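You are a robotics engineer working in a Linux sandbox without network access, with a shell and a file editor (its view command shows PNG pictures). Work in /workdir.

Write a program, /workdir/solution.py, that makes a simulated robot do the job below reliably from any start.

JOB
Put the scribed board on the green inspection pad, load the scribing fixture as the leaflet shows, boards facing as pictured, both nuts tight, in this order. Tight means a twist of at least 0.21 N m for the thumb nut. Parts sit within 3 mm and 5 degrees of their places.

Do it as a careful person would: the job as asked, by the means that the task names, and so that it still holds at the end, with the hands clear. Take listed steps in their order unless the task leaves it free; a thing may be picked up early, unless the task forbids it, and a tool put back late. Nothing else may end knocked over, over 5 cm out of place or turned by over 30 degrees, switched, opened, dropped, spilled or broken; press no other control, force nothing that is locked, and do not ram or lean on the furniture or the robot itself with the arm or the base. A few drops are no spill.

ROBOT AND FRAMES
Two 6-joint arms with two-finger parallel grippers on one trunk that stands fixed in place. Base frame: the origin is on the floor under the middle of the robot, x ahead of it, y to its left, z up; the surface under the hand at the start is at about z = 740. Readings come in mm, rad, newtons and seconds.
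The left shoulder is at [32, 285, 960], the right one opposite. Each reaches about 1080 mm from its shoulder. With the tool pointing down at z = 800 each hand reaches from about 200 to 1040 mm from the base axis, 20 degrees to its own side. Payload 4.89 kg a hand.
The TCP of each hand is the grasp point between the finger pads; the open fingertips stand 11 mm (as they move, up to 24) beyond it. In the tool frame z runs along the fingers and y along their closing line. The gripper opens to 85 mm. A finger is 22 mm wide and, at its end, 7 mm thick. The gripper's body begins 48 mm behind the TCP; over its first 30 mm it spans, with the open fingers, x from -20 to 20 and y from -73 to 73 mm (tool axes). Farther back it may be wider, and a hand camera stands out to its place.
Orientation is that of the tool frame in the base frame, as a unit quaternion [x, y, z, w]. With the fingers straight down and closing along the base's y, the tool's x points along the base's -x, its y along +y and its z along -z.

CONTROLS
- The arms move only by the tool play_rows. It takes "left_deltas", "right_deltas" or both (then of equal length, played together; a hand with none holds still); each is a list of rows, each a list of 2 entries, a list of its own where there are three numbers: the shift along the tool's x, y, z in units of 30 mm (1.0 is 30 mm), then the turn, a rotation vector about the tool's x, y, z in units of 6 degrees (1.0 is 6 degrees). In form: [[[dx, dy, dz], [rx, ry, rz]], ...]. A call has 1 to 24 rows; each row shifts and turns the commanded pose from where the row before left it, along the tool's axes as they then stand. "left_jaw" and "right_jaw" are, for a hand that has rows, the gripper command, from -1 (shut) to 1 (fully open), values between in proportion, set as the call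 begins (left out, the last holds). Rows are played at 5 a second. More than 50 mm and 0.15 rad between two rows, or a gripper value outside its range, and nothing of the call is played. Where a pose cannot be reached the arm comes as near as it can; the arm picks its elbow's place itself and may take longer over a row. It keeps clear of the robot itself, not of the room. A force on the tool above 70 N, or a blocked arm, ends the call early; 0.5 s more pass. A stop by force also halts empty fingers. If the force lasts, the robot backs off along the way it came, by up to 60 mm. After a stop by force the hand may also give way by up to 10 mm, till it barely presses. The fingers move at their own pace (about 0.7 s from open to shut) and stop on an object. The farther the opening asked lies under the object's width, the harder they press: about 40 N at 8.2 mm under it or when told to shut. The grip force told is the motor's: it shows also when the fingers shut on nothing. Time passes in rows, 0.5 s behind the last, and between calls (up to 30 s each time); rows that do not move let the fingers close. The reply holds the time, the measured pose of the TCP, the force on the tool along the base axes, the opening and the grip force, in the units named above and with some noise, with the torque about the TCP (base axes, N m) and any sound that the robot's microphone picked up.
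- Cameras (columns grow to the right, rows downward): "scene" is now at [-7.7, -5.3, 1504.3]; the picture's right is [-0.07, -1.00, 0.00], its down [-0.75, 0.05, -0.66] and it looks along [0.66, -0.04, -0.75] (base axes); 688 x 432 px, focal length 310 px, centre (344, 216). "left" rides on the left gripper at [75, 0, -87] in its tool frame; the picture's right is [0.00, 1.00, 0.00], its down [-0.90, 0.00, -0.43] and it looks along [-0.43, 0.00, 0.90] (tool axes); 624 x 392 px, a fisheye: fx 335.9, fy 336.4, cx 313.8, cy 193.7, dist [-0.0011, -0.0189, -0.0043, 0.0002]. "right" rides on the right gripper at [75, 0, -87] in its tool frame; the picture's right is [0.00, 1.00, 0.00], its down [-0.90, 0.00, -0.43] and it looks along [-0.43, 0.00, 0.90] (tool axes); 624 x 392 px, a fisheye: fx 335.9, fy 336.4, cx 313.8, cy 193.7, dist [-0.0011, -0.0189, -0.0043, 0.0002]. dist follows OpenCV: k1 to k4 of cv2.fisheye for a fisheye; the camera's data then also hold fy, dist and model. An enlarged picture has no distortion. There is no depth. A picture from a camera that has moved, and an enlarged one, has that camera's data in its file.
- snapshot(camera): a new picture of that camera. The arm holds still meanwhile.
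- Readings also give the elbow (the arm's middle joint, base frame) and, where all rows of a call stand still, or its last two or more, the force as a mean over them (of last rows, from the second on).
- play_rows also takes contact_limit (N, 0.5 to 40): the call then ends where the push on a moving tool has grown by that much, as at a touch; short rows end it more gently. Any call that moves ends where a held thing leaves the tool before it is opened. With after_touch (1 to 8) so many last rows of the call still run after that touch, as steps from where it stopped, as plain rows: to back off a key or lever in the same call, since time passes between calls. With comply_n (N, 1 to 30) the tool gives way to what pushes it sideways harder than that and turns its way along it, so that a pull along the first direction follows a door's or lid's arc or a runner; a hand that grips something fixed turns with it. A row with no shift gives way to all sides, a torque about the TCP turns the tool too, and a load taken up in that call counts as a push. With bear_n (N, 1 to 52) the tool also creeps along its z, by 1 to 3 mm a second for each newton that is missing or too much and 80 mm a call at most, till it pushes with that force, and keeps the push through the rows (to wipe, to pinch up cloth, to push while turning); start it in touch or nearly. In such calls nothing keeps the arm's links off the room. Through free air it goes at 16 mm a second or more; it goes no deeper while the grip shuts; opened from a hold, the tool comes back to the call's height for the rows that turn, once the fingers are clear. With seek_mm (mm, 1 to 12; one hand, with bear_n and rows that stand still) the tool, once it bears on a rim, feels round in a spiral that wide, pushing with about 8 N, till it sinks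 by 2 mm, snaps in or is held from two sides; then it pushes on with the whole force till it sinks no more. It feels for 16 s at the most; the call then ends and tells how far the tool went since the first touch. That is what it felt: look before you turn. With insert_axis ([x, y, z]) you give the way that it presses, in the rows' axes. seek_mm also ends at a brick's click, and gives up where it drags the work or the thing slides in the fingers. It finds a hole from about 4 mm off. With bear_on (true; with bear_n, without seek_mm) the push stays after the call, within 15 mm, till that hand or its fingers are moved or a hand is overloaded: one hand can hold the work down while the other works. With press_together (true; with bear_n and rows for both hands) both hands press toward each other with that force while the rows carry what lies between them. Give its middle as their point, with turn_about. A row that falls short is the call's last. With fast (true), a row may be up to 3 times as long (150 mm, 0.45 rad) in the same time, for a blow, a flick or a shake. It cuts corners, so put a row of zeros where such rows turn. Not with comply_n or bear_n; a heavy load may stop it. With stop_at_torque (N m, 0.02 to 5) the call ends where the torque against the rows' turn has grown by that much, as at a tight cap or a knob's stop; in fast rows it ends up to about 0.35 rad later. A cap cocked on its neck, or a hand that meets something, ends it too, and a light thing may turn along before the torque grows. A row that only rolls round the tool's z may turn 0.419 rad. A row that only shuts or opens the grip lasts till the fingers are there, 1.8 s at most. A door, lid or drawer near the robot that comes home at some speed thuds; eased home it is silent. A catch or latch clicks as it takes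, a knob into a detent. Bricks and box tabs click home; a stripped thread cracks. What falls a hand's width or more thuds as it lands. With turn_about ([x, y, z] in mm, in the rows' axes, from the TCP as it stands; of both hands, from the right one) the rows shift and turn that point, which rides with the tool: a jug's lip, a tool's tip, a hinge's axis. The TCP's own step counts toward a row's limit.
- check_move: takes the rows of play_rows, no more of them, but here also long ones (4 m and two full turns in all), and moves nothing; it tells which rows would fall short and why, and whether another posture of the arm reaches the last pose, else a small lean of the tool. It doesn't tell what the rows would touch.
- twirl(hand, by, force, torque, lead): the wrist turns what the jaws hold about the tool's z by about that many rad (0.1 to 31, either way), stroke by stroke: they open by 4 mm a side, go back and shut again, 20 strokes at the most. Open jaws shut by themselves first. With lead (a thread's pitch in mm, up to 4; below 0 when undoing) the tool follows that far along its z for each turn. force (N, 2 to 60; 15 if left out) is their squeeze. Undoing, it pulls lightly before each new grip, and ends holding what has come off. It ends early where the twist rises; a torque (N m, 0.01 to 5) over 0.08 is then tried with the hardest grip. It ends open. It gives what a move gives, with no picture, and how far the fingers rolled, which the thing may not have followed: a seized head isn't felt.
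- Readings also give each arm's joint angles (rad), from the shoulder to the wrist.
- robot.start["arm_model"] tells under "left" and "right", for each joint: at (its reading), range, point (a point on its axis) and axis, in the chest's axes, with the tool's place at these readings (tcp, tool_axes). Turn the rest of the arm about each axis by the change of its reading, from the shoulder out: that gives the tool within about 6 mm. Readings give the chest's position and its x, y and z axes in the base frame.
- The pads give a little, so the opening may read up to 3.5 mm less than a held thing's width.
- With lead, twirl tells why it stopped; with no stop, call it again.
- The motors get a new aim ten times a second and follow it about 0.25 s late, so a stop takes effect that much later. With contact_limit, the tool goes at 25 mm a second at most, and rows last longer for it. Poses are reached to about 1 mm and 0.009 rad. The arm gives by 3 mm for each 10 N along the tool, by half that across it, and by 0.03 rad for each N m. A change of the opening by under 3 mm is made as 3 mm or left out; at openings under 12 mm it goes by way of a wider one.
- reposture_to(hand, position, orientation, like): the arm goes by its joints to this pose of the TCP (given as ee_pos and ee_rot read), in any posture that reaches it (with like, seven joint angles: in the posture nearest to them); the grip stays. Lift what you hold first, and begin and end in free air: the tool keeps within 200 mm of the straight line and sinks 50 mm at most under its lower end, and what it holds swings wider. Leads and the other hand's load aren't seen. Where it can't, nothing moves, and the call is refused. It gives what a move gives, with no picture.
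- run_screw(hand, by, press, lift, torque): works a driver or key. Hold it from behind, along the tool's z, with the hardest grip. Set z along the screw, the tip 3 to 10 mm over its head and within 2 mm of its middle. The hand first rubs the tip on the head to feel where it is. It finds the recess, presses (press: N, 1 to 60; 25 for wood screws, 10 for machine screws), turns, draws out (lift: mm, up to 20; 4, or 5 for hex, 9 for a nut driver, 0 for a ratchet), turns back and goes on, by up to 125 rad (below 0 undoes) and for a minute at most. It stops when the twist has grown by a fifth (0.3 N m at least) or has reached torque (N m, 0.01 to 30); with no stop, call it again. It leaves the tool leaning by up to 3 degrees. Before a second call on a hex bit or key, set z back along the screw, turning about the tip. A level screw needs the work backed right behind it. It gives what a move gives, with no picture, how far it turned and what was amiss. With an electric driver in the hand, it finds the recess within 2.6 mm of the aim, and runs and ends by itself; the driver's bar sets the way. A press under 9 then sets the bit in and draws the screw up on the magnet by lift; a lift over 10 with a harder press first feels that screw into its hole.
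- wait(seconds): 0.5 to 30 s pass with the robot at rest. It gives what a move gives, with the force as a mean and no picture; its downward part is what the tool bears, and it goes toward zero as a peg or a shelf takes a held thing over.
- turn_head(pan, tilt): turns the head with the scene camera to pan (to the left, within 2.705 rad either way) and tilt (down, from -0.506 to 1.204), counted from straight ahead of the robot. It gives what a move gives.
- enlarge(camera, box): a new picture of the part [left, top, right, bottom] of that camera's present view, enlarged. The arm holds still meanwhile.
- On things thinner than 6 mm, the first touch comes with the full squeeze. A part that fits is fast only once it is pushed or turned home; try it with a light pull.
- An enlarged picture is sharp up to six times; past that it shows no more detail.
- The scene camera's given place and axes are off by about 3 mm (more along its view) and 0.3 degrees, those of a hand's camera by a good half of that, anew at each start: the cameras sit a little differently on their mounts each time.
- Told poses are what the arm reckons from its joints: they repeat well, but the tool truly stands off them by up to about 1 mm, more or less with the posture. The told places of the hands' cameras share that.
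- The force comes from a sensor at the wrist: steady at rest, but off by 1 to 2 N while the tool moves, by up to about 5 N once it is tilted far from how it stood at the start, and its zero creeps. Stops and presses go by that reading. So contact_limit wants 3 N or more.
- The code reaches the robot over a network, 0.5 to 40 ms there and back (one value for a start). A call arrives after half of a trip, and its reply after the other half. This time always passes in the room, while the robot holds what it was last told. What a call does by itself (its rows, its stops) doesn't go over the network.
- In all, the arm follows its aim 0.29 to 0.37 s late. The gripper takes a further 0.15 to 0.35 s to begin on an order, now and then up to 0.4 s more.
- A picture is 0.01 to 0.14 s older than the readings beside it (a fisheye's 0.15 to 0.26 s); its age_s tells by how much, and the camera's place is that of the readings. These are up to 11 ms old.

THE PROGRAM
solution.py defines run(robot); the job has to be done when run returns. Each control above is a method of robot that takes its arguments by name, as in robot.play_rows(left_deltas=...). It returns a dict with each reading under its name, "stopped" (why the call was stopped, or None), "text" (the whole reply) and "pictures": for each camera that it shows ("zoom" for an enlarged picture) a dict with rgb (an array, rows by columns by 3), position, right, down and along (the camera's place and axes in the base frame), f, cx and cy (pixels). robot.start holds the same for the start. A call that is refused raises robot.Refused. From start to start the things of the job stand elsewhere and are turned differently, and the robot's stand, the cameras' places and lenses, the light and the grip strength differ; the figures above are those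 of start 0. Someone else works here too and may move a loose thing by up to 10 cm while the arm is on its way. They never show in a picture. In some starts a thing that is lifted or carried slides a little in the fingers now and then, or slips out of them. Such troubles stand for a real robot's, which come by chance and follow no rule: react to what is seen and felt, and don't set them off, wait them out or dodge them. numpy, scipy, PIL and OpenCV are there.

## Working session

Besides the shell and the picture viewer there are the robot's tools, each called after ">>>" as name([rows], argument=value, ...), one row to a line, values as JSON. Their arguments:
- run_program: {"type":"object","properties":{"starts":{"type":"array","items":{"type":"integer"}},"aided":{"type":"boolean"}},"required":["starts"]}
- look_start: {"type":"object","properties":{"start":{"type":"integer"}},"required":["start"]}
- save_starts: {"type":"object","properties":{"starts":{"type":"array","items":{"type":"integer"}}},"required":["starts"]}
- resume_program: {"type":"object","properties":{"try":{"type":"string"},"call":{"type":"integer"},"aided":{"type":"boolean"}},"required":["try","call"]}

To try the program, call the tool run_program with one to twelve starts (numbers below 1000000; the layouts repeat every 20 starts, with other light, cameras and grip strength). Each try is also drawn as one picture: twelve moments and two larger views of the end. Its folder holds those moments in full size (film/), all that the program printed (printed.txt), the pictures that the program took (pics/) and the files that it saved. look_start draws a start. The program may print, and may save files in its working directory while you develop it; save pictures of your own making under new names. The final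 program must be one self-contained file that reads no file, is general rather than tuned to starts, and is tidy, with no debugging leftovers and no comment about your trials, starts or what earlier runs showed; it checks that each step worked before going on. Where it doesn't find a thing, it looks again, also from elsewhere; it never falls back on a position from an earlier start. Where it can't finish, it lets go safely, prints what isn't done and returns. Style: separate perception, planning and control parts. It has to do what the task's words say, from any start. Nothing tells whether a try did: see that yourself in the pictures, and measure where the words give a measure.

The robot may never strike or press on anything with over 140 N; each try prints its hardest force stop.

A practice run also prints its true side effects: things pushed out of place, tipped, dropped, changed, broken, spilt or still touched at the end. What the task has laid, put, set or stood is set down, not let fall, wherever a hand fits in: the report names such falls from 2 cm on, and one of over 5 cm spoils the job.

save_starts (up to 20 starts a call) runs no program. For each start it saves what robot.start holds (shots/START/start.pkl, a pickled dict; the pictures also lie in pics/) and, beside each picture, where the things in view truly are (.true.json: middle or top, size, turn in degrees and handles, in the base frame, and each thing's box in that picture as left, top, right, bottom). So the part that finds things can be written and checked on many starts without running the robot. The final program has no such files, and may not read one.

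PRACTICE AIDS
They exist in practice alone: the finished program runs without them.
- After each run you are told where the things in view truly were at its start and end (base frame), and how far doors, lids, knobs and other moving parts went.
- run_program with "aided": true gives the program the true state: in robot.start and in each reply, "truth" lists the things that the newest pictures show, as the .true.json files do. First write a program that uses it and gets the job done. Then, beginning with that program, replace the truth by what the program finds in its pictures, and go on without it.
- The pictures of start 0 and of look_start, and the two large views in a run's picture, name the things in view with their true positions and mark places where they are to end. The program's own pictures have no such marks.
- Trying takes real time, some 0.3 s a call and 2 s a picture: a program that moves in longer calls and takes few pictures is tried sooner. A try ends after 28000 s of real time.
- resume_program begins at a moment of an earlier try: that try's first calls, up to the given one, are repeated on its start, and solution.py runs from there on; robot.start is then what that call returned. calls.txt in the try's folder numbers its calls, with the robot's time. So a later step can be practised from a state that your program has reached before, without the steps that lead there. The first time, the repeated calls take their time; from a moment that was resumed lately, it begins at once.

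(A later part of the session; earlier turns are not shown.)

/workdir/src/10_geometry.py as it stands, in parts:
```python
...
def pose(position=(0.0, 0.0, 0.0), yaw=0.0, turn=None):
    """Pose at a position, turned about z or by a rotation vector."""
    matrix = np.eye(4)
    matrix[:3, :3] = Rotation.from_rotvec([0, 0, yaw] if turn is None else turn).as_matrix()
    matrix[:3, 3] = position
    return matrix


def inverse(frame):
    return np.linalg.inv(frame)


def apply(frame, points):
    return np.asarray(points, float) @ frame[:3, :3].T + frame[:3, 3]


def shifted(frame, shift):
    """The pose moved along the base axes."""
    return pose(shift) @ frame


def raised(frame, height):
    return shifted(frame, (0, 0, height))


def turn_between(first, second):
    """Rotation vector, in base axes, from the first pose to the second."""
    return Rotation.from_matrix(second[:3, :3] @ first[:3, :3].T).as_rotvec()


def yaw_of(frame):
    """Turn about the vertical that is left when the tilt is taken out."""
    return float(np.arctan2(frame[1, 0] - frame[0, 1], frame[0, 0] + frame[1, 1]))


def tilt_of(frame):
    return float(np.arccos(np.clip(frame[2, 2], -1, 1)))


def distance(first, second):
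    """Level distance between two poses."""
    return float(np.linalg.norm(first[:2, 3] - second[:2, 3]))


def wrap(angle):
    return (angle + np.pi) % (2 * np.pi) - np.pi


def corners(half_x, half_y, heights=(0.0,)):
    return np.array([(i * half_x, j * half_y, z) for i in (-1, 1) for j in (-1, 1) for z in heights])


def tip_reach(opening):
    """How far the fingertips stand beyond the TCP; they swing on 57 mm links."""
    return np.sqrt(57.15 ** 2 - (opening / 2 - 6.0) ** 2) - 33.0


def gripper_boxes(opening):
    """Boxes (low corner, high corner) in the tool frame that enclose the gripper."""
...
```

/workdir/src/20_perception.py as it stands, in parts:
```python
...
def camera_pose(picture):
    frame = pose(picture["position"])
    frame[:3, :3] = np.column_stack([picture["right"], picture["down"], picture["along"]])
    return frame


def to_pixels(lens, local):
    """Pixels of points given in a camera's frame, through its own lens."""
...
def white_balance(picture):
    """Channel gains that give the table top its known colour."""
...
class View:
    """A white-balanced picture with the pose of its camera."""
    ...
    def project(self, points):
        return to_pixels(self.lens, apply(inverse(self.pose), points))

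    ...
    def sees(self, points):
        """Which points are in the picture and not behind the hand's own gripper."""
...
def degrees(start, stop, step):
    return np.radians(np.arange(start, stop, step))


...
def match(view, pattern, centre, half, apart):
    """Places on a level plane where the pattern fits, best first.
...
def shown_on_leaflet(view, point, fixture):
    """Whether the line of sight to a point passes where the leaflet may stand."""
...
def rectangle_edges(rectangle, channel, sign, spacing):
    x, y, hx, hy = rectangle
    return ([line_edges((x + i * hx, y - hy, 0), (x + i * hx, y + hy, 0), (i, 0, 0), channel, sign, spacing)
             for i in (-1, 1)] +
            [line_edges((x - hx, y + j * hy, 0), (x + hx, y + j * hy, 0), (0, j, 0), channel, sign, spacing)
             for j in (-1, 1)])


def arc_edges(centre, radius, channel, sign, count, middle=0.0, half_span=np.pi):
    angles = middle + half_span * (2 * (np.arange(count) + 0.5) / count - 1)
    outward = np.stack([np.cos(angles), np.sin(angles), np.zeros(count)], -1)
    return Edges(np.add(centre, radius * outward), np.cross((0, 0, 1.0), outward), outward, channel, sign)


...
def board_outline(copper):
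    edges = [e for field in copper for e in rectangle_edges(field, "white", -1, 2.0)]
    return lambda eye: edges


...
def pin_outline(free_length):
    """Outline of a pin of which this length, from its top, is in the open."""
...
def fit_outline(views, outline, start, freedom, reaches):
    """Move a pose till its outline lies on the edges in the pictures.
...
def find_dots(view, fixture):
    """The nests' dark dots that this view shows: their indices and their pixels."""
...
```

```bash
cd /workdir; cat > src/30_planning.py <<'EOF'
# =============================================================================
# Planning: grasps, routes and free places
# =============================================================================

# size: half extents and depth of the part; width: across the jaws; depth: of the
# fingertips under its top; squeeze: how far under its width the jaws are driven;
# grip_yaws: the hand's turns against the part; heights: where its top may be.
Kind = namedtuple("Kind", "name pattern outline size width depth squeeze grip_yaws heights")

BOARD = Kind("copper board", BOARD_PATTERN, board_outline(BOARD_COPPER), (*BOARD_HALF, BOARD_THICKNESS),
             38.0, 6.0, 4.0, (0.0, np.pi), (FEED_HEIGHT + 1.6, 2.0, NEST_HEIGHT + 4.0, 10.0))
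SCRIBED = BOARD._replace(name="scribed board", pattern=SCRIBED_PATTERN, depth=4.0,
                         outline=board_outline(SCRIBED_COPPER), heights=(NEST_HEIGHT + 1.6, 2.0, 15.0))
PIN = Kind("locating pin", None, pin_outline(30.0), (PIN_RADIUS, PIN_RADIUS, PIN_LENGTH),
           10.0, 20.0, 10.0, tuple(degrees(0, 360, 10)), (HOLDER_FLOOR + PIN_LENGTH,))
MASK = Kind("window mask", MASK_PATTERN, mask_outline, (*MASK_HALF, MASK_HEIGHT),
            12.0, -3.0, 12.0, (np.pi / 2, -np.pi / 2), (MASK_HEIGHT, 20.0, 35.0))
NUT = Kind("thumb nut", NUT_PATTERN, nut_outline, (NUT_RADIUS, NUT_RADIUS, NUT_HEIGHT),
           27.6, 10.0, 9.0, tuple(degrees(0, 360, 5)), (NUT_HEIGHT, NUT_HEIGHT + 14.0, 40.0))

Grasp = namedtuple("Grasp", "pose opening clearance")

TRAVEL_Z = TABLE_Z + 110.0
LOOK_Z = TABLE_Z + 160.0
PARKING = {"left": (470.0, 400.0, TABLE_Z + 300.0), "right": (470.0, -430.0, TABLE_Z + 300.0)}


def hand_pose(position, yaw=0.0):
    return pose(position, yaw) @ POINT_DOWN


def hand_yaw(tool):
    return yaw_of(tool @ POINT_DOWN)


class Wrist:
    """The last joint's angle for a hand that points down, from the arm's model."""

    def __init__(self, model, chest):
        self.origin = (np.array(model["point"][0]) + chest)[:2]
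        radial = np.subtract(model["tcp"], model["point"][0])[:2]
        shoulder = np.array(model["axis"][1][:2])
        self.offset = radial @ shoulder * np.sign(radial[0] * shoulder[1] - radial[1] * shoulder[0])
        self.sense = np.sign(model["axis"][-1][2])
        self.limit = min(np.abs(model["range"][-1]))
        tool = pose(np.add(model["tcp"], chest))
        tool[:3, :3] = np.transpose(model["tool_axes"])
        self.zero = model["at"][-1] - self.sense * (hand_yaw(tool) - self._heading(tool))

    def _heading(self, tool):
        x, y = tool[:2, 3] - self.origin
        return np.arctan2(y, x) - np.arcsin(np.clip(self.offset / np.hypot(x, y), -1, 1))

    def angle(self, tool):
        return wrap(self.zero + self.sense * (hand_yaw(tool) - self._heading(tool)))

    def margin(self, tool):
        return self.limit - abs(self.angle(tool))

    def yaw_change(self, start, end):
        """The turn from one pose to another that does not cross the joint's stop."""
        return (self.sense * (self.angle(end) - self.angle(start)) +
                self._heading(end) - self._heading(start))


def interpolate(start, end, yaw_change, step, turn_step):
    """Poses after start up to end, on a straight line, turning by yaw_change."""
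    level_end = pose(yaw=-yaw_change) @ end
    lean = turn_between(start, level_end)
    shift = end[:3, 3] - start[:3, 3]
    count = int(np.ceil(max(np.linalg.norm(shift) / step,
                            (abs(yaw_change) + np.linalg.norm(lean)) / turn_step, 1)))
    poses = []
    for share in np.arange(1, count + 1) / count:
        between = pose(yaw=share * yaw_change) @ pose(turn=share * lean) @ start
        between[:3, 3] = start[:3, 3] + share * shift
        poses.append(between)
    return poses


def leaflet_clearance(tool, fixture, load=0.0):
    """Distance from the hand, its camera and a load of that radius to the leaflet's zone."""
    bodies = [((0, 0, 15), max(35.0, load)), ((0, 55, -50), 25), ((0, -55, -50), 25),
              ((75, 0, -85), 32), ((0, 0, -140), 60)]
    gaps = []
    for centre, radius in bodies:
        x, y, z = apply(inverse(fixture) @ tool, centre) + (0, 0, NEST_HEIGHT)
        gaps.append(max(LEAFLET_FOOT + LEAFLET_SLOPE * z - x, LEAFLET_SPAN[0] - y, y - LEAFLET_SPAN[1],
                        z - LEAFLET_HEIGHT) - radius)
    return min(gaps)


def route(start, end, wrist, fixture, load=0.0):
    """Waypoints up, across and down; the crossing is drawn back from the leaflet as needed."""
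    height = max(TRAVEL_Z, min(start[2, 3], end[2, 3]))
    up, over = (raised(p, max(0.0, height - p[2, 3])) for p in (start, end))
    if fixture is None:
        return [up, over, end]
    allowed = min(10.0, *(leaflet_clearance(p, fixture, load) - 1 for p in (up, over)))
    for lane in np.arange(max(up[0, 3], over[0, 3]), fixture[0, 3] - 200, -20.0):
        back, ahead = (shifted(p, (min(0.0, lane - p[0, 3]), 0, 0)) for p in (up, over))
        crossing = interpolate(back, ahead, wrist.yaw_change(back, ahead), 25.0, 0.25)
        if min(leaflet_clearance(p, fixture, load) for p in crossing) >= allowed:
            break
    return [up, back, ahead, over, end]


def slab_points(half, top, centre=(0.0, 0.0), spacing=3.0):
    x, y = np.meshgrid(*(np.linspace(-h, h, int(2 * h / spacing) + 2) for h in half))
    return np.column_stack([x.ravel() + centre[0], y.ravel() + centre[1], np.full(x.size, top)])


def disc_points(radius, top, centre=(0.0, 0.0)):
    return np.vstack([arc_edges((*centre, top), r, "", 0, 24).points for r in (radius, radius / 2)])


def fixture_points():
    """Points on the fixture's upper surfaces, in its own frame."""
    fence = (FENCE_X[1] - FENCE_X[0]) / 2, BASE_HALF[1]
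    return np.vstack([slab_points(BASE_HALF, BASE_TOP), slab_points(fence, FENCE_TOP, (np.mean(FENCE_X), 0))] +
                     [slab_points((11, 9), -NEST_HEIGHT + 8, (0, y)) for y in (-147, 147)] +
                     [slab_points(NEST_HALF, 0.0, nest) for nest in NESTS] +
                     [disc_points(1.75, GUIDE_TOP, pin) for pin in GUIDE_PINS] +
                     [disc_points(BUSH_RADIUS, BUSH_TOP, bush) for bush in BUSHES] +
                     [disc_points(SPACER_RADIUS, SPACER_TOP, stud) for stud in STUDS] +
                     [disc_points(3.0, STUD_TOP, stud) for stud in STUDS])


def part_points(kind, frame):
    """Points on a part's upper surfaces, in the base frame."""
    if kind in (NUT, PIN):
        return apply(frame, disc_points(kind.size[0], 0.0))
    points = slab_points(kind.size[:2], 0.0)
    if kind is MASK:
        points = np.vstack([points, slab_points(HANDLE_HALF, HANDLE_HEIGHT)])
    return apply(frame, points)


def finger_clearance(tool, opening, width, obstacles):
    """Least distance to the obstacles while the hand comes down and shuts on a width."""
    boxes = np.stack([gripper_boxes(opening), gripper_boxes(width)])
    low, high = boxes[:, :, 0].min(0), boxes[:, :, 1].max(0)
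    low[:, 2] = -np.inf
    points = apply(inverse(tool), obstacles)[:, None]
    return np.linalg.norm(np.maximum(np.maximum(low - points, points - high), 0), axis=-1).min(initial=99.0)


def grasp_pose(kind, part, grip_yaw, depth):
    """Tool pose that has the shut fingertips that deep under the part's top."""
    return part @ hand_pose((0, 0, tip_reach(kind.width) - depth), grip_yaw)


def plan_grasp(kind, part, obstacles, wrist, fixture, goal=None):
    """The grasp with most room and the easiest wrist, both here and at the part's goal."""
    obstacles = obstacles[np.linalg.norm(obstacles[:, :2] - part[:2, 3], axis=1) < 70]
    depths = [kind.depth] + ([7.0, 4.0] if kind is NUT else [])
    options = []
    for grip_yaw in kind.grip_yaws:
        for depth in depths:
            tool = grasp_pose(kind, part, grip_yaw, depth)
            tools = [tool] + ([] if goal is None else [grasp_pose(kind, goal, grip_yaw, depth)])
            merit = sum(200 * min(wrist.margin(t) - 0.12, 0) - 0.5 * abs(hand_yaw(t)) * (1 + index) +
                        0.2 * min(leaflet_clearance(t, fixture) - 25, 0) for index, t in enumerate(tools))
            for play in (12.0, 6.0):
                clearance = finger_clearance(tool, kind.width + play, kind.width, obstacles)
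                options.append((merit + 6 * min(clearance, 2.0) + min(clearance, 4.0) + 0.5 * depth + 0.15 * play,
                                Grasp(tool, kind.width + play, clearance)))
    return max(options, key=lambda option: option[0])[1]


def free_spot(obstacles, fixture, radius):
    """A bare place on the table in front of the fixture, on the right hand's side."""
    grid = np.mgrid[-300:-110:20, -340:0:20].reshape(2, -1).T
    spots = apply(fixture, np.column_stack([grid, np.full(len(grid), -NEST_HEIGHT)]))
    room = np.array([np.linalg.norm(obstacles[:, :2] - spot[:2], axis=1).min() for spot in spots])
    return spots[np.argmax(np.minimum(room, radius + 70) - 0.05 * np.linalg.norm(grid, axis=1))]


EOF
cat > src/40_control.py <<'EOF'
# =============================================================================
# Control: cameras and hands
# =============================================================================

STILL = [[0.0, 0.0, 0.0], [0.0, 0.0, 0.0]]


class Trouble(Exception):
    """A step went wrong, and may be tried again."""


class Impasse(Exception):
    """The job cannot be finished."""


class Camera:
    """Takes enlarged pictures of places in the room."""

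    def __init__(self, robot, name):
        self.robot, self.name = robot, name
        self.lens = robot.start["pictures"][name]
        self.gains = white_balance(self.lens)
        self.mount = np.eye(4)

    def view(self, told, points, tool=None, opening=None):
        """A view that covers the points as far as the camera, at its told pose, can."""
        size = np.array(self.lens["rgb"].shape[1::-1])
        pixels = to_pixels(self.lens, apply(inverse(told @ self.mount), points))
        low, high = np.clip(pixels.min(0), 0, size), np.clip(pixels.max(0), 0, size)
        half = np.maximum((high - low) / 2, 45)
        middle = np.clip((low + high) / 2, half, size - half)
        box = [int(round(value)) for value in (*(middle - half), *(middle + half))]
        picture = self.robot.enlarge(camera=self.name, box=box)["pictures"]["zoom"]
        return View(picture, self.gains, self.mount, tool, opening)


class Hand:
    """One arm with its gripper and camera. aim is the pose last asked of it."""

    def __init__(self, robot, side):
        self.robot, self.side = robot, side
        self._read(robot.start)
        self.aim = self.pose
        self.wrist = Wrist(robot.start["arm_model"][side], np.array(robot.start["chest position"]))
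        self.camera = Camera(robot, side)
        self._camera_in_tool = inverse(self.pose) @ camera_pose(self.camera.lens)

    def _read(self, reply):
        self.pose = pose(reply[f"{self.side}_ee_pos"],
                         turn=Rotation.from_quat(reply[f"{self.side}_ee_rot"]).as_rotvec())
        self.force = np.array(reply[f"{self.side}_wrist_force"])
        self.torque = np.array(reply[f"{self.side}_torque"])
        self.opening = reply[f"{self.side}_opening"]
        self.grip_force = reply[f"{self.side}_grasp_force"]
        self.reply = reply
        return reply["stopped"]

    def _play(self, rows, **options):
        """Play rows in as many calls as it takes; returns why they stopped, if they did."""
        for first in range(0, len(rows), 24):
            stopped = self._read(self.robot.play_rows(**{f"{self.side}_deltas": rows[first:first + 24]}, **options))
            if stopped:
                self.aim = self.pose
                return stopped
        return None

    def follow(self, waypoints, step=40.0, **options):
        """Go through the waypoints in straight lines; returns why it stopped, if it did."""
        rows = []
        for waypoint in waypoints:
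            if np.allclose(waypoint, self.aim, atol=1e-4):
                continue
            yaw_change = self.wrist.yaw_change(self.aim, waypoint)
            for target in interpolate(self.aim, waypoint, yaw_change, step, 0.14):
                delta = inverse(self.aim) @ target
                rows.append([(delta[:3, 3] / 30.0).tolist(),
                             (turn_between(np.eye(4), delta) / np.radians(6.0)).tolist()])
                self.aim = target
        return self._play(rows + [STILL], **options)

    def move(self, waypoints, step=40.0):
        """Follow waypoints through free air."""
        stopped = self.follow(waypoints, step)
        if stopped or np.linalg.norm(self.pose[:3, 3] - self.aim[:3, 3]) > 5:
            self.aim = self.pose
            raise Trouble(f"the {self.side} hand did not arrive: {stopped or 'out of reach'}")

    def settle(self, target):
        """Move to a pose nearby, and correct till the readings agree with it."""
        self.move([target], 10.0)
        for _ in range(3):
            miss = np.abs(self.pose[:3, 3] - target[:3, 3])
            if miss[:2].max() < 0.56 and np.abs(turn_between(self.pose, target)).max() < 0.006:
                break
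            self.aim = self.pose
            self.move([target], 10.0)

    def feel(self, target, limit=4.0, step=1.5):
        """Move slowly toward a pose; returns whether something stopped the hand first."""
        return bool(self.follow([target], step, contact_limit=limit))

    def jaws(self, opening):
        self._play([STILL], **{f"{self.side}_jaw": float(np.clip(opening / 42.5 - 1, -1, 1))})
        self.rest()

    def rest(self):
        self._read(self.robot.wait(seconds=0.5))

    def twirl(self, **options):
        self._read(self.robot.twirl(hand=self.side, **options))
        self.aim = self.pose
        return self.reply

    def view(self, points):
        return self.camera.view(self.pose @ self._camera_in_tool, points, self.pose, self.opening)


EOF
cat > src/50_task.py <<'EOF'
# =============================================================================
# The job
# =============================================================================

RESTING = (2.0, 2.0, 4.0, 0.03, 0.03, 0.05)
UNKNOWN = (3.0, 3.0, 8.0, 0.15, 0.15, 0.08)
IN_HAND = (2.0, 0.7, 2.0, 0.05, 0.08, 0.05)


def frame_points(kind, frame, margin=6.0):
    half_x, half_y, depth = kind.size
    return apply(frame, corners(half_x + margin, half_y + margin, (margin, -depth - margin)))


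def round_pose(kind, frame):
    if kind not in (NUT, PIN):
        return frame
    axis = frame[:3, 2]
    lean = np.cross((0, 0, 1.0), axis)
    return pose(frame[:3, 3], turn=lean / (np.linalg.norm(lean) + 1e-12) * tilt_of(frame))


class Job:
    def __init__(self, robot):
        self.robot = robot
        self.left, self.right = Hand(robot, "left"), Hand(robot, "right")
        self.scene = Camera(robot, "scene")
        self.fixture = None
        self.fixtures = {}
        self.loose = {}

    def travel(self, hand, target, load=0.0):
        hand.move(route(hand.aim, target, hand.wrist, self.fixture, load), 30.0 if load else 40.0)

    def park(self, hand):
        self.travel(hand, hand_pose(PARKING[hand.side]))

    def survey(self):
        self.robot.turn_head(pan=0.0, tilt=0.85)
        self.scene.lens = self.robot.snapshot(camera="scene")["pictures"]["scene"]
        told = camera_pose(self.scene.lens)
        V = [self.scene.view(told, np.add(corners(310, 260), (690, y, TABLE_Z))) for y in (-350, 20, 350)]
        if self.fixture is None:
            self.fixture = raised(match(V[1], FIXTURE_PATTERN, (700, 0, TABLE_Z + NEST_HEIGHT), (250, 350), 100)[0].pose, 0)
        def ok(v, ms):
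            return [m.pose for m in ms if not shown_on_leaflet(v, m.pose[:3, 3], self.fixture)]
        self.pad = match(V[1], PAD_PATTERN, (600, 0, 742), (250, 250), 100)[0].pose
        self.holder = ok(V[0], match(V[0], HOLDER_PATTERN, (650, -300, 756), (320, 300), 100))[0]
        self.loose[MASK.name] = ok(V[0], match(V[0], MASK_PATTERN, (700, -330, 746), (320, 300), 100))[:1]
        self.loose[NUT.name] = ok(V[0], match(V[0], NUT_PATTERN._replace(least=0.75), (650, -280, 752), (320, 330), 20))
        self.loose[BOARD.name] = ok(V[2], match(V[2], BOARD_PATTERN, (680, 350, 760), (250, 230), 35))

    def calibrate(self, hand):
        fixture = self.fixture
        sightings = []
        for yaw, height in ((0, 150), (1.3, 130), (-1.3, 130), (0, 90)):
            self.travel(hand, fixture @ hand_pose((-10, 0, height), yaw))
            view = hand.view(apply(fixture, corners(75, 100)))
            if not sightings:
                fixture = match(view, FIXTURE_PATTERN._replace(step=1.0, yaws=yaw_of(fixture) + degrees(-4, 5, 1)), fixture[:3, 3], (30, 30), 100)[0].pose
            sightings.append((view, *find_dots(view, fixture)))
            mount, fixture, miss = calibrate(sightings, fixture) if len(sightings) == 4 else (None, fixture, 0)
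        hand.jaws(14)
        spot = fixture @ hand_pose((-36, 64, 0))
        self.travel(hand, raised(spot, tip_reach(14) + 10))
        hand.feel(raised(spot, tip_reach(14) - 6), step=1.0)
        hand.rest()
        z = hand.pose[2, 3] - tip_reach(hand.opening)
        hand.move([raised(hand.aim, 30)])
        hand.camera.mount, fixture, miss = calibrate(sightings, raised(fixture, z - fixture[2, 3]))
        self.fixture = self.fixtures[hand.side] = fixture
        log("calib", hand.side, [len(s[1]) for s in sightings], "touch", z, "miss", miss, "mount", P(hand.camera.mount), "fixture", P(fixture))

    def obstacles(self, but):
        pts = [apply(self.fixture, fixture_points()), apply(self.holder, slab_points(HOLDER_HALF, 0))]
        return np.vstack(pts)

    def sight(self, hand, kind, guess):
        self.travel(hand, hand_pose((min(guess[0, 3], self.fixture[0, 3] + (60 if kind is not MASK else 200)), guess[1, 3], LOOK_Z + (40 if kind is MASK else 0))))
        view = hand.view(np.add(corners(*(2 * [150 if kind is MASK else 100])), guess[:3, 3]))
        if kind is PIN:
            holder = match(view, HOLDER_PATTERN, (*self.holder[:2, 3], 756), (60, 60), 100)[0].pose
            outline = rectangle_edges((0, 0, *HOLDER_HALF), "grey", 1, 3.0)
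            fit = fit_outline([view], lambda eye: outline, holder, (3, 3, 0.5, 0.003, 0.003, 0.05), (4, 2, 1))
            log("holder", P(fit.pose), fit.support)
            self.holder = fit.pose
            fits = []
            for d in (-72, -27, 27, 72):
                start = pose(apply(self.holder, (d, 0, 32)))
                fits.append(fit_outline([view], kind.outline, start, (1, 1, 1, 0.02, 0.02, 1e-3), (2, 1, 0.6)))
                log("pin?", d, P(fits[-1].pose), fits[-1].support)
            return max(fits, key=lambda f: f.support).pose
        found = match(view, kind.pattern, guess[:3, 3], (110, 110), 25)
        best = min(found, key=lambda m: distance(m.pose, guess))
        fit = fit_outline([view], kind.outline, best.pose, UNKNOWN, (3, 2, 1, 0.6))
        log("sight", kind.name, round(best.score, 2), P(fit.pose), round(fit.support, 2))
        return fit.pose

    def pick(self, hand, kind, guess, goal=None):
        part = round_pose(kind, self.sight(hand, kind, guess))
        part = pose(part[:3, 3], yaw_of(part))
        grasp = plan_grasp(kind, part, self.obstacles(part), hand.wrist, self.fixture, goal)
        hand.jaws(grasp.opening)
        above = kind.depth + (HANDLE_HEIGHT if kind is MASK else 0) + 10
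        self.travel(hand, raised(grasp.pose, above))
        view = hand.view(frame_points(kind, part))
        fit = fit_outline([view], kind.outline, part, RESTING, (2, 1, 0.5))
        log("close", kind.name, P(fit.pose), round(fit.support, 2), "yaw", np.degrees(hand_yaw(grasp.pose)), grasp[1:])
        dbg(view, kind, fit.pose, "close")
        seen = round_pose(kind, fit.pose)
        target = pose(seen[:3, 3], yaw_of(seen)) @ inverse(part) @ grasp.pose
        hand.settle(raised(target, above))
        stopped = hand.feel(target, step=3.0)
        log("down", stopped, hand.pose[:3, 3] - target[:3, 3], hand.force)
        hand.jaws(kind.width - kind.squeeze)
        held = inverse(hand.pose) @ fit.pose
        log("shut", hand.opening, hand.grip_force, hand.force, P(POINT_DOWN @ held))
        held = self.in_hand(hand, kind, held)
        hand.move([raised(hand.aim, 25)], 6.0)
        held = self.in_hand(hand, kind, held)
        return held

    def in_hand(self, hand, kind, held):
        view = hand.view(frame_points(kind, hand.pose @ held))
        fit = fit_outline([view], pin_outline(44) if kind is PIN else kind.outline, hand.pose @ held, RESTING, (2, 1, 0.5, 0.4))
        held = inverse(hand.pose) @ fit.pose
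        log("held", kind.name, P(POINT_DOWN @ held), round(fit.support, 2), hand.opening, hand.force)
        dbg(view, kind, fit.pose, "held")
        return held

    def put(self, hand, kind, held, goal, above, extra=1.5):
        if kind in (NUT, PIN):
            held = POINT_DOWN @ round_pose(kind, POINT_DOWN @ held)
        self.travel(hand, raised(goal, above) @ inverse(held), max(kind.size[:2]) * 1.15)
        held = self.in_hand(hand, kind, held)
        if kind in (NUT, PIN):
            held = POINT_DOWN @ pose((POINT_DOWN @ held)[:3, 3])
        target = goal @ inverse(held)
        hand.settle(raised(target, above - 4))
        log("settled", hand.pose[:3, 3] - raised(target, above - 4)[:3, 3], np.degrees(turn_between(target, hand.pose)), hand.force)
        stopped = hand.feel(raised(target, -extra), limit=5.0, step=1.0)
        hand.rest()
        log("put", stopped, hand.pose[:3, 3] - target[:3, 3], hand.force, hand.torque)
        return self.in_hand(hand, kind, held)

    def release(self, hand, kind, goal, rise=25):
        hand.jaws(kind.width + 10)
        hand.move([raised(hand.aim, rise)], 8.0)
        view = hand.view(frame_points(kind, goal))
        fit = fit_outline([view], kind.outline, goal, RESTING, (2, 1, 0.5))
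        log("placed", kind.name, P(inverse(goal) @ fit.pose), round(fit.support, 2))
        dbg(view, kind, fit.pose, "placed")

    def run(self):
        L, R = self.left, self.right
        self.park(L), self.park(R)
        self.survey()
        self.calibrate(L)
        F = self.fixture
        goal = pose(self.pad[:3, 3] + (0, 0, 1.6))
        held = self.pick(L, SCRIBED, F @ pose((-36, 0, 1.6)))
        self.put(L, SCRIBED, held, goal, 12)
        self.release(L, SCRIBED, goal)
        for nest, guess in zip(NESTS, self.loose[BOARD.name]):
            goal = F @ pose((*nest, BOARD_THICKNESS))
            held = self.pick(L, BOARD, guess, goal)
            self.put(L, BOARD, held, goal, 11)
            self.release(L, BOARD, goal)
        self.park(L)

    def run2(self):
        L, R = self.left, self.right
        F = self.fixture = self.fixtures["right"]
        for bush in BUSHES:
            goal = F @ pose((*bush, BASE_TOP + PIN_LENGTH))
            held = self.pick(R, PIN, self.holder)
            self.put(R, PIN, held, goal, 19, 8)
            self.release(R, PIN, goal, 30)
        goal = F @ pose((0, 0, MASK_SEAT))
        guess = self.loose[MASK.name][0]
        held = self.pick(R, MASK, guess, goal)
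        self.put(R, MASK, held, goal, 36, 3)
        self.release(R, MASK, goal, 35)
        for stud, guess in zip(STUDS, self.loose[NUT.name]):
            goal = F @ pose((*stud, STUD_TOP + NUT_HEIGHT))
            held = self.pick(R, NUT, guess)
            self.put(R, NUT, held, goal, 8, 4)
            for i in range(5):
                r = R.twirl(by=25, force=15, torque=0.3, lead=1.0)
                log("twirl", [l for l in r["text"].split("\n") if not l.startswith(("left", "chest", "head"))], r["stopped"])
                if r["stopped"]:
                    break
            self.release(R, NUT, F @ pose((*stud, MASK_SEAT + NUT_HEIGHT)))
        self.park(R)


def run(robot):
    job = Job(robot)
    job.park(job.left), job.park(job.right)
    job.survey()
    job.calibrate(job.right)
    job.run()
    job.run2()
EOF
cat > dev/dbg.py <<'EOF'


# ---- development aids
import pickle, time as _time
np.set_printoptions(precision=2, suppress=True, linewidth=220)
_st = {"n": 0, "calls": 0, "t": 0}
def P(f):
    return "[%.2f %.2f %.2f|%.1f %.1f %.1f]" % (*f[:3, 3], *np.degrees(Rotation.from_matrix(pose(yaw=-yaw_of(f))[:3, :3] @ f[:3, :3]).as_rotvec()[:2]), np.degrees(yaw_of(f)))
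def log(*a):
    print("#%d %.0fs" % (_st["calls"], _st["t"]), *[round(float(x), 2) if isinstance(x, (float, np.floating)) else x for x in a], flush=True)
def dbg(view, kind, frame, tag):
    im = np.clip(view.rgb, 0, 255).astype(np.uint8)[..., ::-1].copy()
    for e in kind.outline(apply(inverse(frame), view.eye)):
        pts = apply(frame, e.points)
        if len(pts):
            for (u, v), s in zip(view.project(pts), view.sees(pts)):
                if abs(u) < 2000 and abs(v) < 2000:
                    cv2.circle(im, (int(u * 16), int(v * 16)), 16, (0, 255, 0) if s else (0, 0, 255), -1, cv2.LINE_AA, 4)
    name = "d%03d_%s_%s" % (_st["calls"], tag, kind.name.split()[-1])
    cv2.imwrite(name + ".jpg", im, [cv2.IMWRITE_JPEG_QUALITY, 85])
    lens = {k: v for k, v in view.lens.items() if k != "rgb"}
    pickle.dump(dict(call=_st["calls"], lens=lens, pose=view.pose, tool=view.tool, opening=view.opening, frame=frame, kind=kind.name,
                     gains=np.mean(view.rgb, (0, 1)) / np.mean(view.lens["rgb"], (0, 1))), open(name + ".pkl", "wb"))
class _Spy:
    def __init__(s, robot):
        s._r = robot; s.start = robot.start; s.Refused = robot.Refused; s.last = {}
    def __getattr__(s, name):
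        f = getattr(s._r, name)
        def call(**kw):
            r = f(**kw); _st["calls"] += 1; _st["t"] = r.get("time_s", _st["t"])
            txt = r["text"]
            if r.get("stopped") and "changed by as much" not in r["stopped"]: log("STOP", r["stopped"])
            for l in txt.split("\n"):
                if "sound" in l or "heard" in l: log("SOUND", l)
            return r
        return call
_run = run
def run(robot):
    _run(_Spy(robot))
EOF
cat > build.sh <<'EOF'
#!/bin/bash
cd /workdir; cat src/*.py > solution.py; [ "$1" = final ] || cat dev/dbg.py >> solution.py; python3 -m py_compile solution.py && wc -l solution.py; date
EOF
chmod +x build.sh; ./build.sh
```

```text
1058 solution.py
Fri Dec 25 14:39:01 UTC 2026
```

>>> run_program(starts=[0])

```text
start 0: the program ran to its end; ended at 846 s after 355 calls; force stops 0; side effects: none; picture: runs/007_start0/film.png
truly, at the start (base frame, mm): scribed board middle [629.0, -20.0, 765.0], turned -90.0 degrees; green inspection pad top [515.0, -20.0, 742.0], turned 90.0 degrees; small copper board middle [677.0, 386.0, 759.0], turned -113.0 degrees; small copper board middle [650.0, 328.0, 759.0], turned 63.0 degrees; small copper board middle [623.0, 270.0, 759.0], turned -118.0 degrees; small copper board middle [611.0, 416.0, 759.0], turned 68.0 degrees; small copper board middle [585.0, 358.0, 759.0], turned -114.0 degrees; small copper board middle [558.0, 300.0, 759.0], turned 62.0 degrees; window mask middle [794.0, -439.0, 755.0], turned -45.0 degrees; locating pin middle [546.0, -193.0, 766.0], turned 66.0 degrees; locating pin middle [528.0, -234.0, 766.0], turned 66.0 degrees; thumb nut middle [719.0, -244.0, 747.0], turned -32.0 degrees; thumb nut middle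 [540.0, -125.0, 747.0], turned 10.0 degrees; pin holder middle [517.0, -259.0, 748.0], turned -114.0 degrees; feed plate middle [617.0, 343.0, 749.0], turned -115.0 degrees; leaflet middle [879.0, -12.0, 873.0], turned -90.0 degrees
truly, at the end (base frame, mm): scribed board middle [519.0, -22.0, 743.0], turned -90.0 degrees; green inspection pad top [515.0, -20.0, 742.0], turned 90.0 degrees; small copper board middle [629.0, -20.0, 765.0], turned -90.0 degrees; small copper board middle [629.0, 44.0, 765.0], turned -90.0 degrees; small copper board middle [701.0, 44.0, 765.0], turned -90.0 degrees; small copper board middle [629.0, -84.0, 765.0], turned -90.0 degrees; small copper board middle [701.0, -20.0, 765.0], turned -90.0 degrees; small copper board middle [701.0, -84.0, 765.0], turned -90.0 degrees; window mask middle [665.0, -19.0, 780.0], turned -90.0 degrees; locating pin middle [717.0, -133.0, 776.0], turned 67.0 degrees; locating pin middle [613.0, 93.0, 776.0], turned 60.0 degrees; thumb nut middle [665.0, -133.0, 779.0], turned 114.0 degrees; thumb nut middle [665.0, 93.0, 779.0], turned 130.0 degrees; feed plate middle [617.0, 343.0, 749.0], turned -115.0 degrees; pin holder middle [517.0, -257.0, 748.0], turned -113.0 degrees
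torque asked for'] the twist at the wrist rose to the torque asked for
#324 614s placed thumb nut [0.64 0.56 -0.79|0.1 -0.3 0.0] 0.91
#326 617s sight thumb nut 0.98 [719.16 -242.94 752.21|0.2 -0.3 0.0] 0.89
#330 621s close thumb nut [719.46 -243.00 754.28|-0.0 -0.3 -0.0] 0.88 yaw 0.0 (39.6, np.float64(99.0))
#333 626s down False [0.04 0.5  0.01] [ 0.3 -0.5 -0.4]
#335 628s shut 26.2 34.8 [ 0.2 -0.7 -0.2] [-0.04 -0.47 -13.83|0.1 -0.3 0.2]
#336 628s held thumb nut [-0.12 1.18 -13.59|-0.4 -0.5 0.2] 0.9 26.2 [ 0.2 -0.7 -0.2]
#338 630s held thumb nut [0.10 1.50 -13.48|-0.7 -0.7 0.2] 0.79 26.2 [-0.2 -1.1 -1.3]
#340 633s held thumb nut [0.31 1.18 -13.65|-0.9 -0.8 -0.0] 0.91 26.2 [ 0.1 -0.7 -0.9]
#344 637s settled [ 0.04 -0.08 -0.3 ] [0.04 0.21 0.31] [-0.1 -0.7 -1.4]
#346 640s put False [ 0.64  0.22 -3.6 ] [ 3.4  0.5 -0.5] [ 0.03 -0.06  0.04]
#347 640s held thumb nut [0.16 1.03 -13.40|-0.5 -0.5 -0.0] 0.92 26.2 [ 3.4  0.5 -0.5]
#348 707s twirl ['time_s: 707.4', 'right_ee_pos: [665.3, -132.9, 808.9]', 'right_ee_rot: [0.94, 0.34, -0.001, -0.001]', 'right_wrist_force: [0.2, -0.9, -0.4]', 'right_mean force: [0.04, -0.89, -0.44]', 'right_torque: [0.11, 0.05, 0.03]', 'right_opening: 40.6', 'right_grasp_force: 0.0', 'right_joint angles: [0.241, 0.642, 0.0, 1.62, 2.258, 1.567, 2.688]', 'right_elbow: [304.9, -353.0, 1301.0]', 'fingers rolled: 18.151', 'strokes: 7'] None
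#349 770s twirl ['time_s: 769.5', 'right_ee_pos: [665.1, -132.8, 808.7]', 'right_ee_rot: [0.94, 0.341, 0.007, 0.0]', 'right_wrist_force: [0.2, -0.7, -0.2]', 'right_mean force: [0.49, -0.54, -0.3]', 'right_torque: [0.07, 0.07, 0.02]', 'right_opening: 40.6', 'right_grasp_force: 0.1', 'right_joint angles: [0.241, 0.637, 0.0, 1.634, 2.285, 1.569, 2.686]', 'right_elbow: [303.8, -352.9, 1302.0]', 'fingers rolled: 15.708', 'strokes: 6'] None
#350 839s STOP the twist at the wrist rose to the torque asked for
#350 839s twirl ['time_s: 838.7', 'right_ee_pos: [664.5, -133.3, 807.6]', 'right_ee_rot: [-0.053, 0.999, 0.004, 0.005]', 'right_wrist_force: [0.1, -1.0, -0.4]', 'right_mean force: [0.16, -1.11, -0.38]', 'right_torque: [0.11, 0.05, 0.03]', 'right_opening: 40.6', 'right_grasp_force: 0.0', 'right_joint angles: [0.239, 0.637, 0.0, 1.635, 2.285, 1.566, 0.133]', 'right_elbow: [303.8, -352.9, 1302.0]', 'fingers rolled: 13.142', 'strokes: 7', 'stopped: the twist at the wrist rose to the torque asked for'] the twist at the wrist rose to the torque asked for
#354 843s placed thumb nut [0.92 0.23 -0.33|-0.1 -0.4 -0.0] 0.95
```

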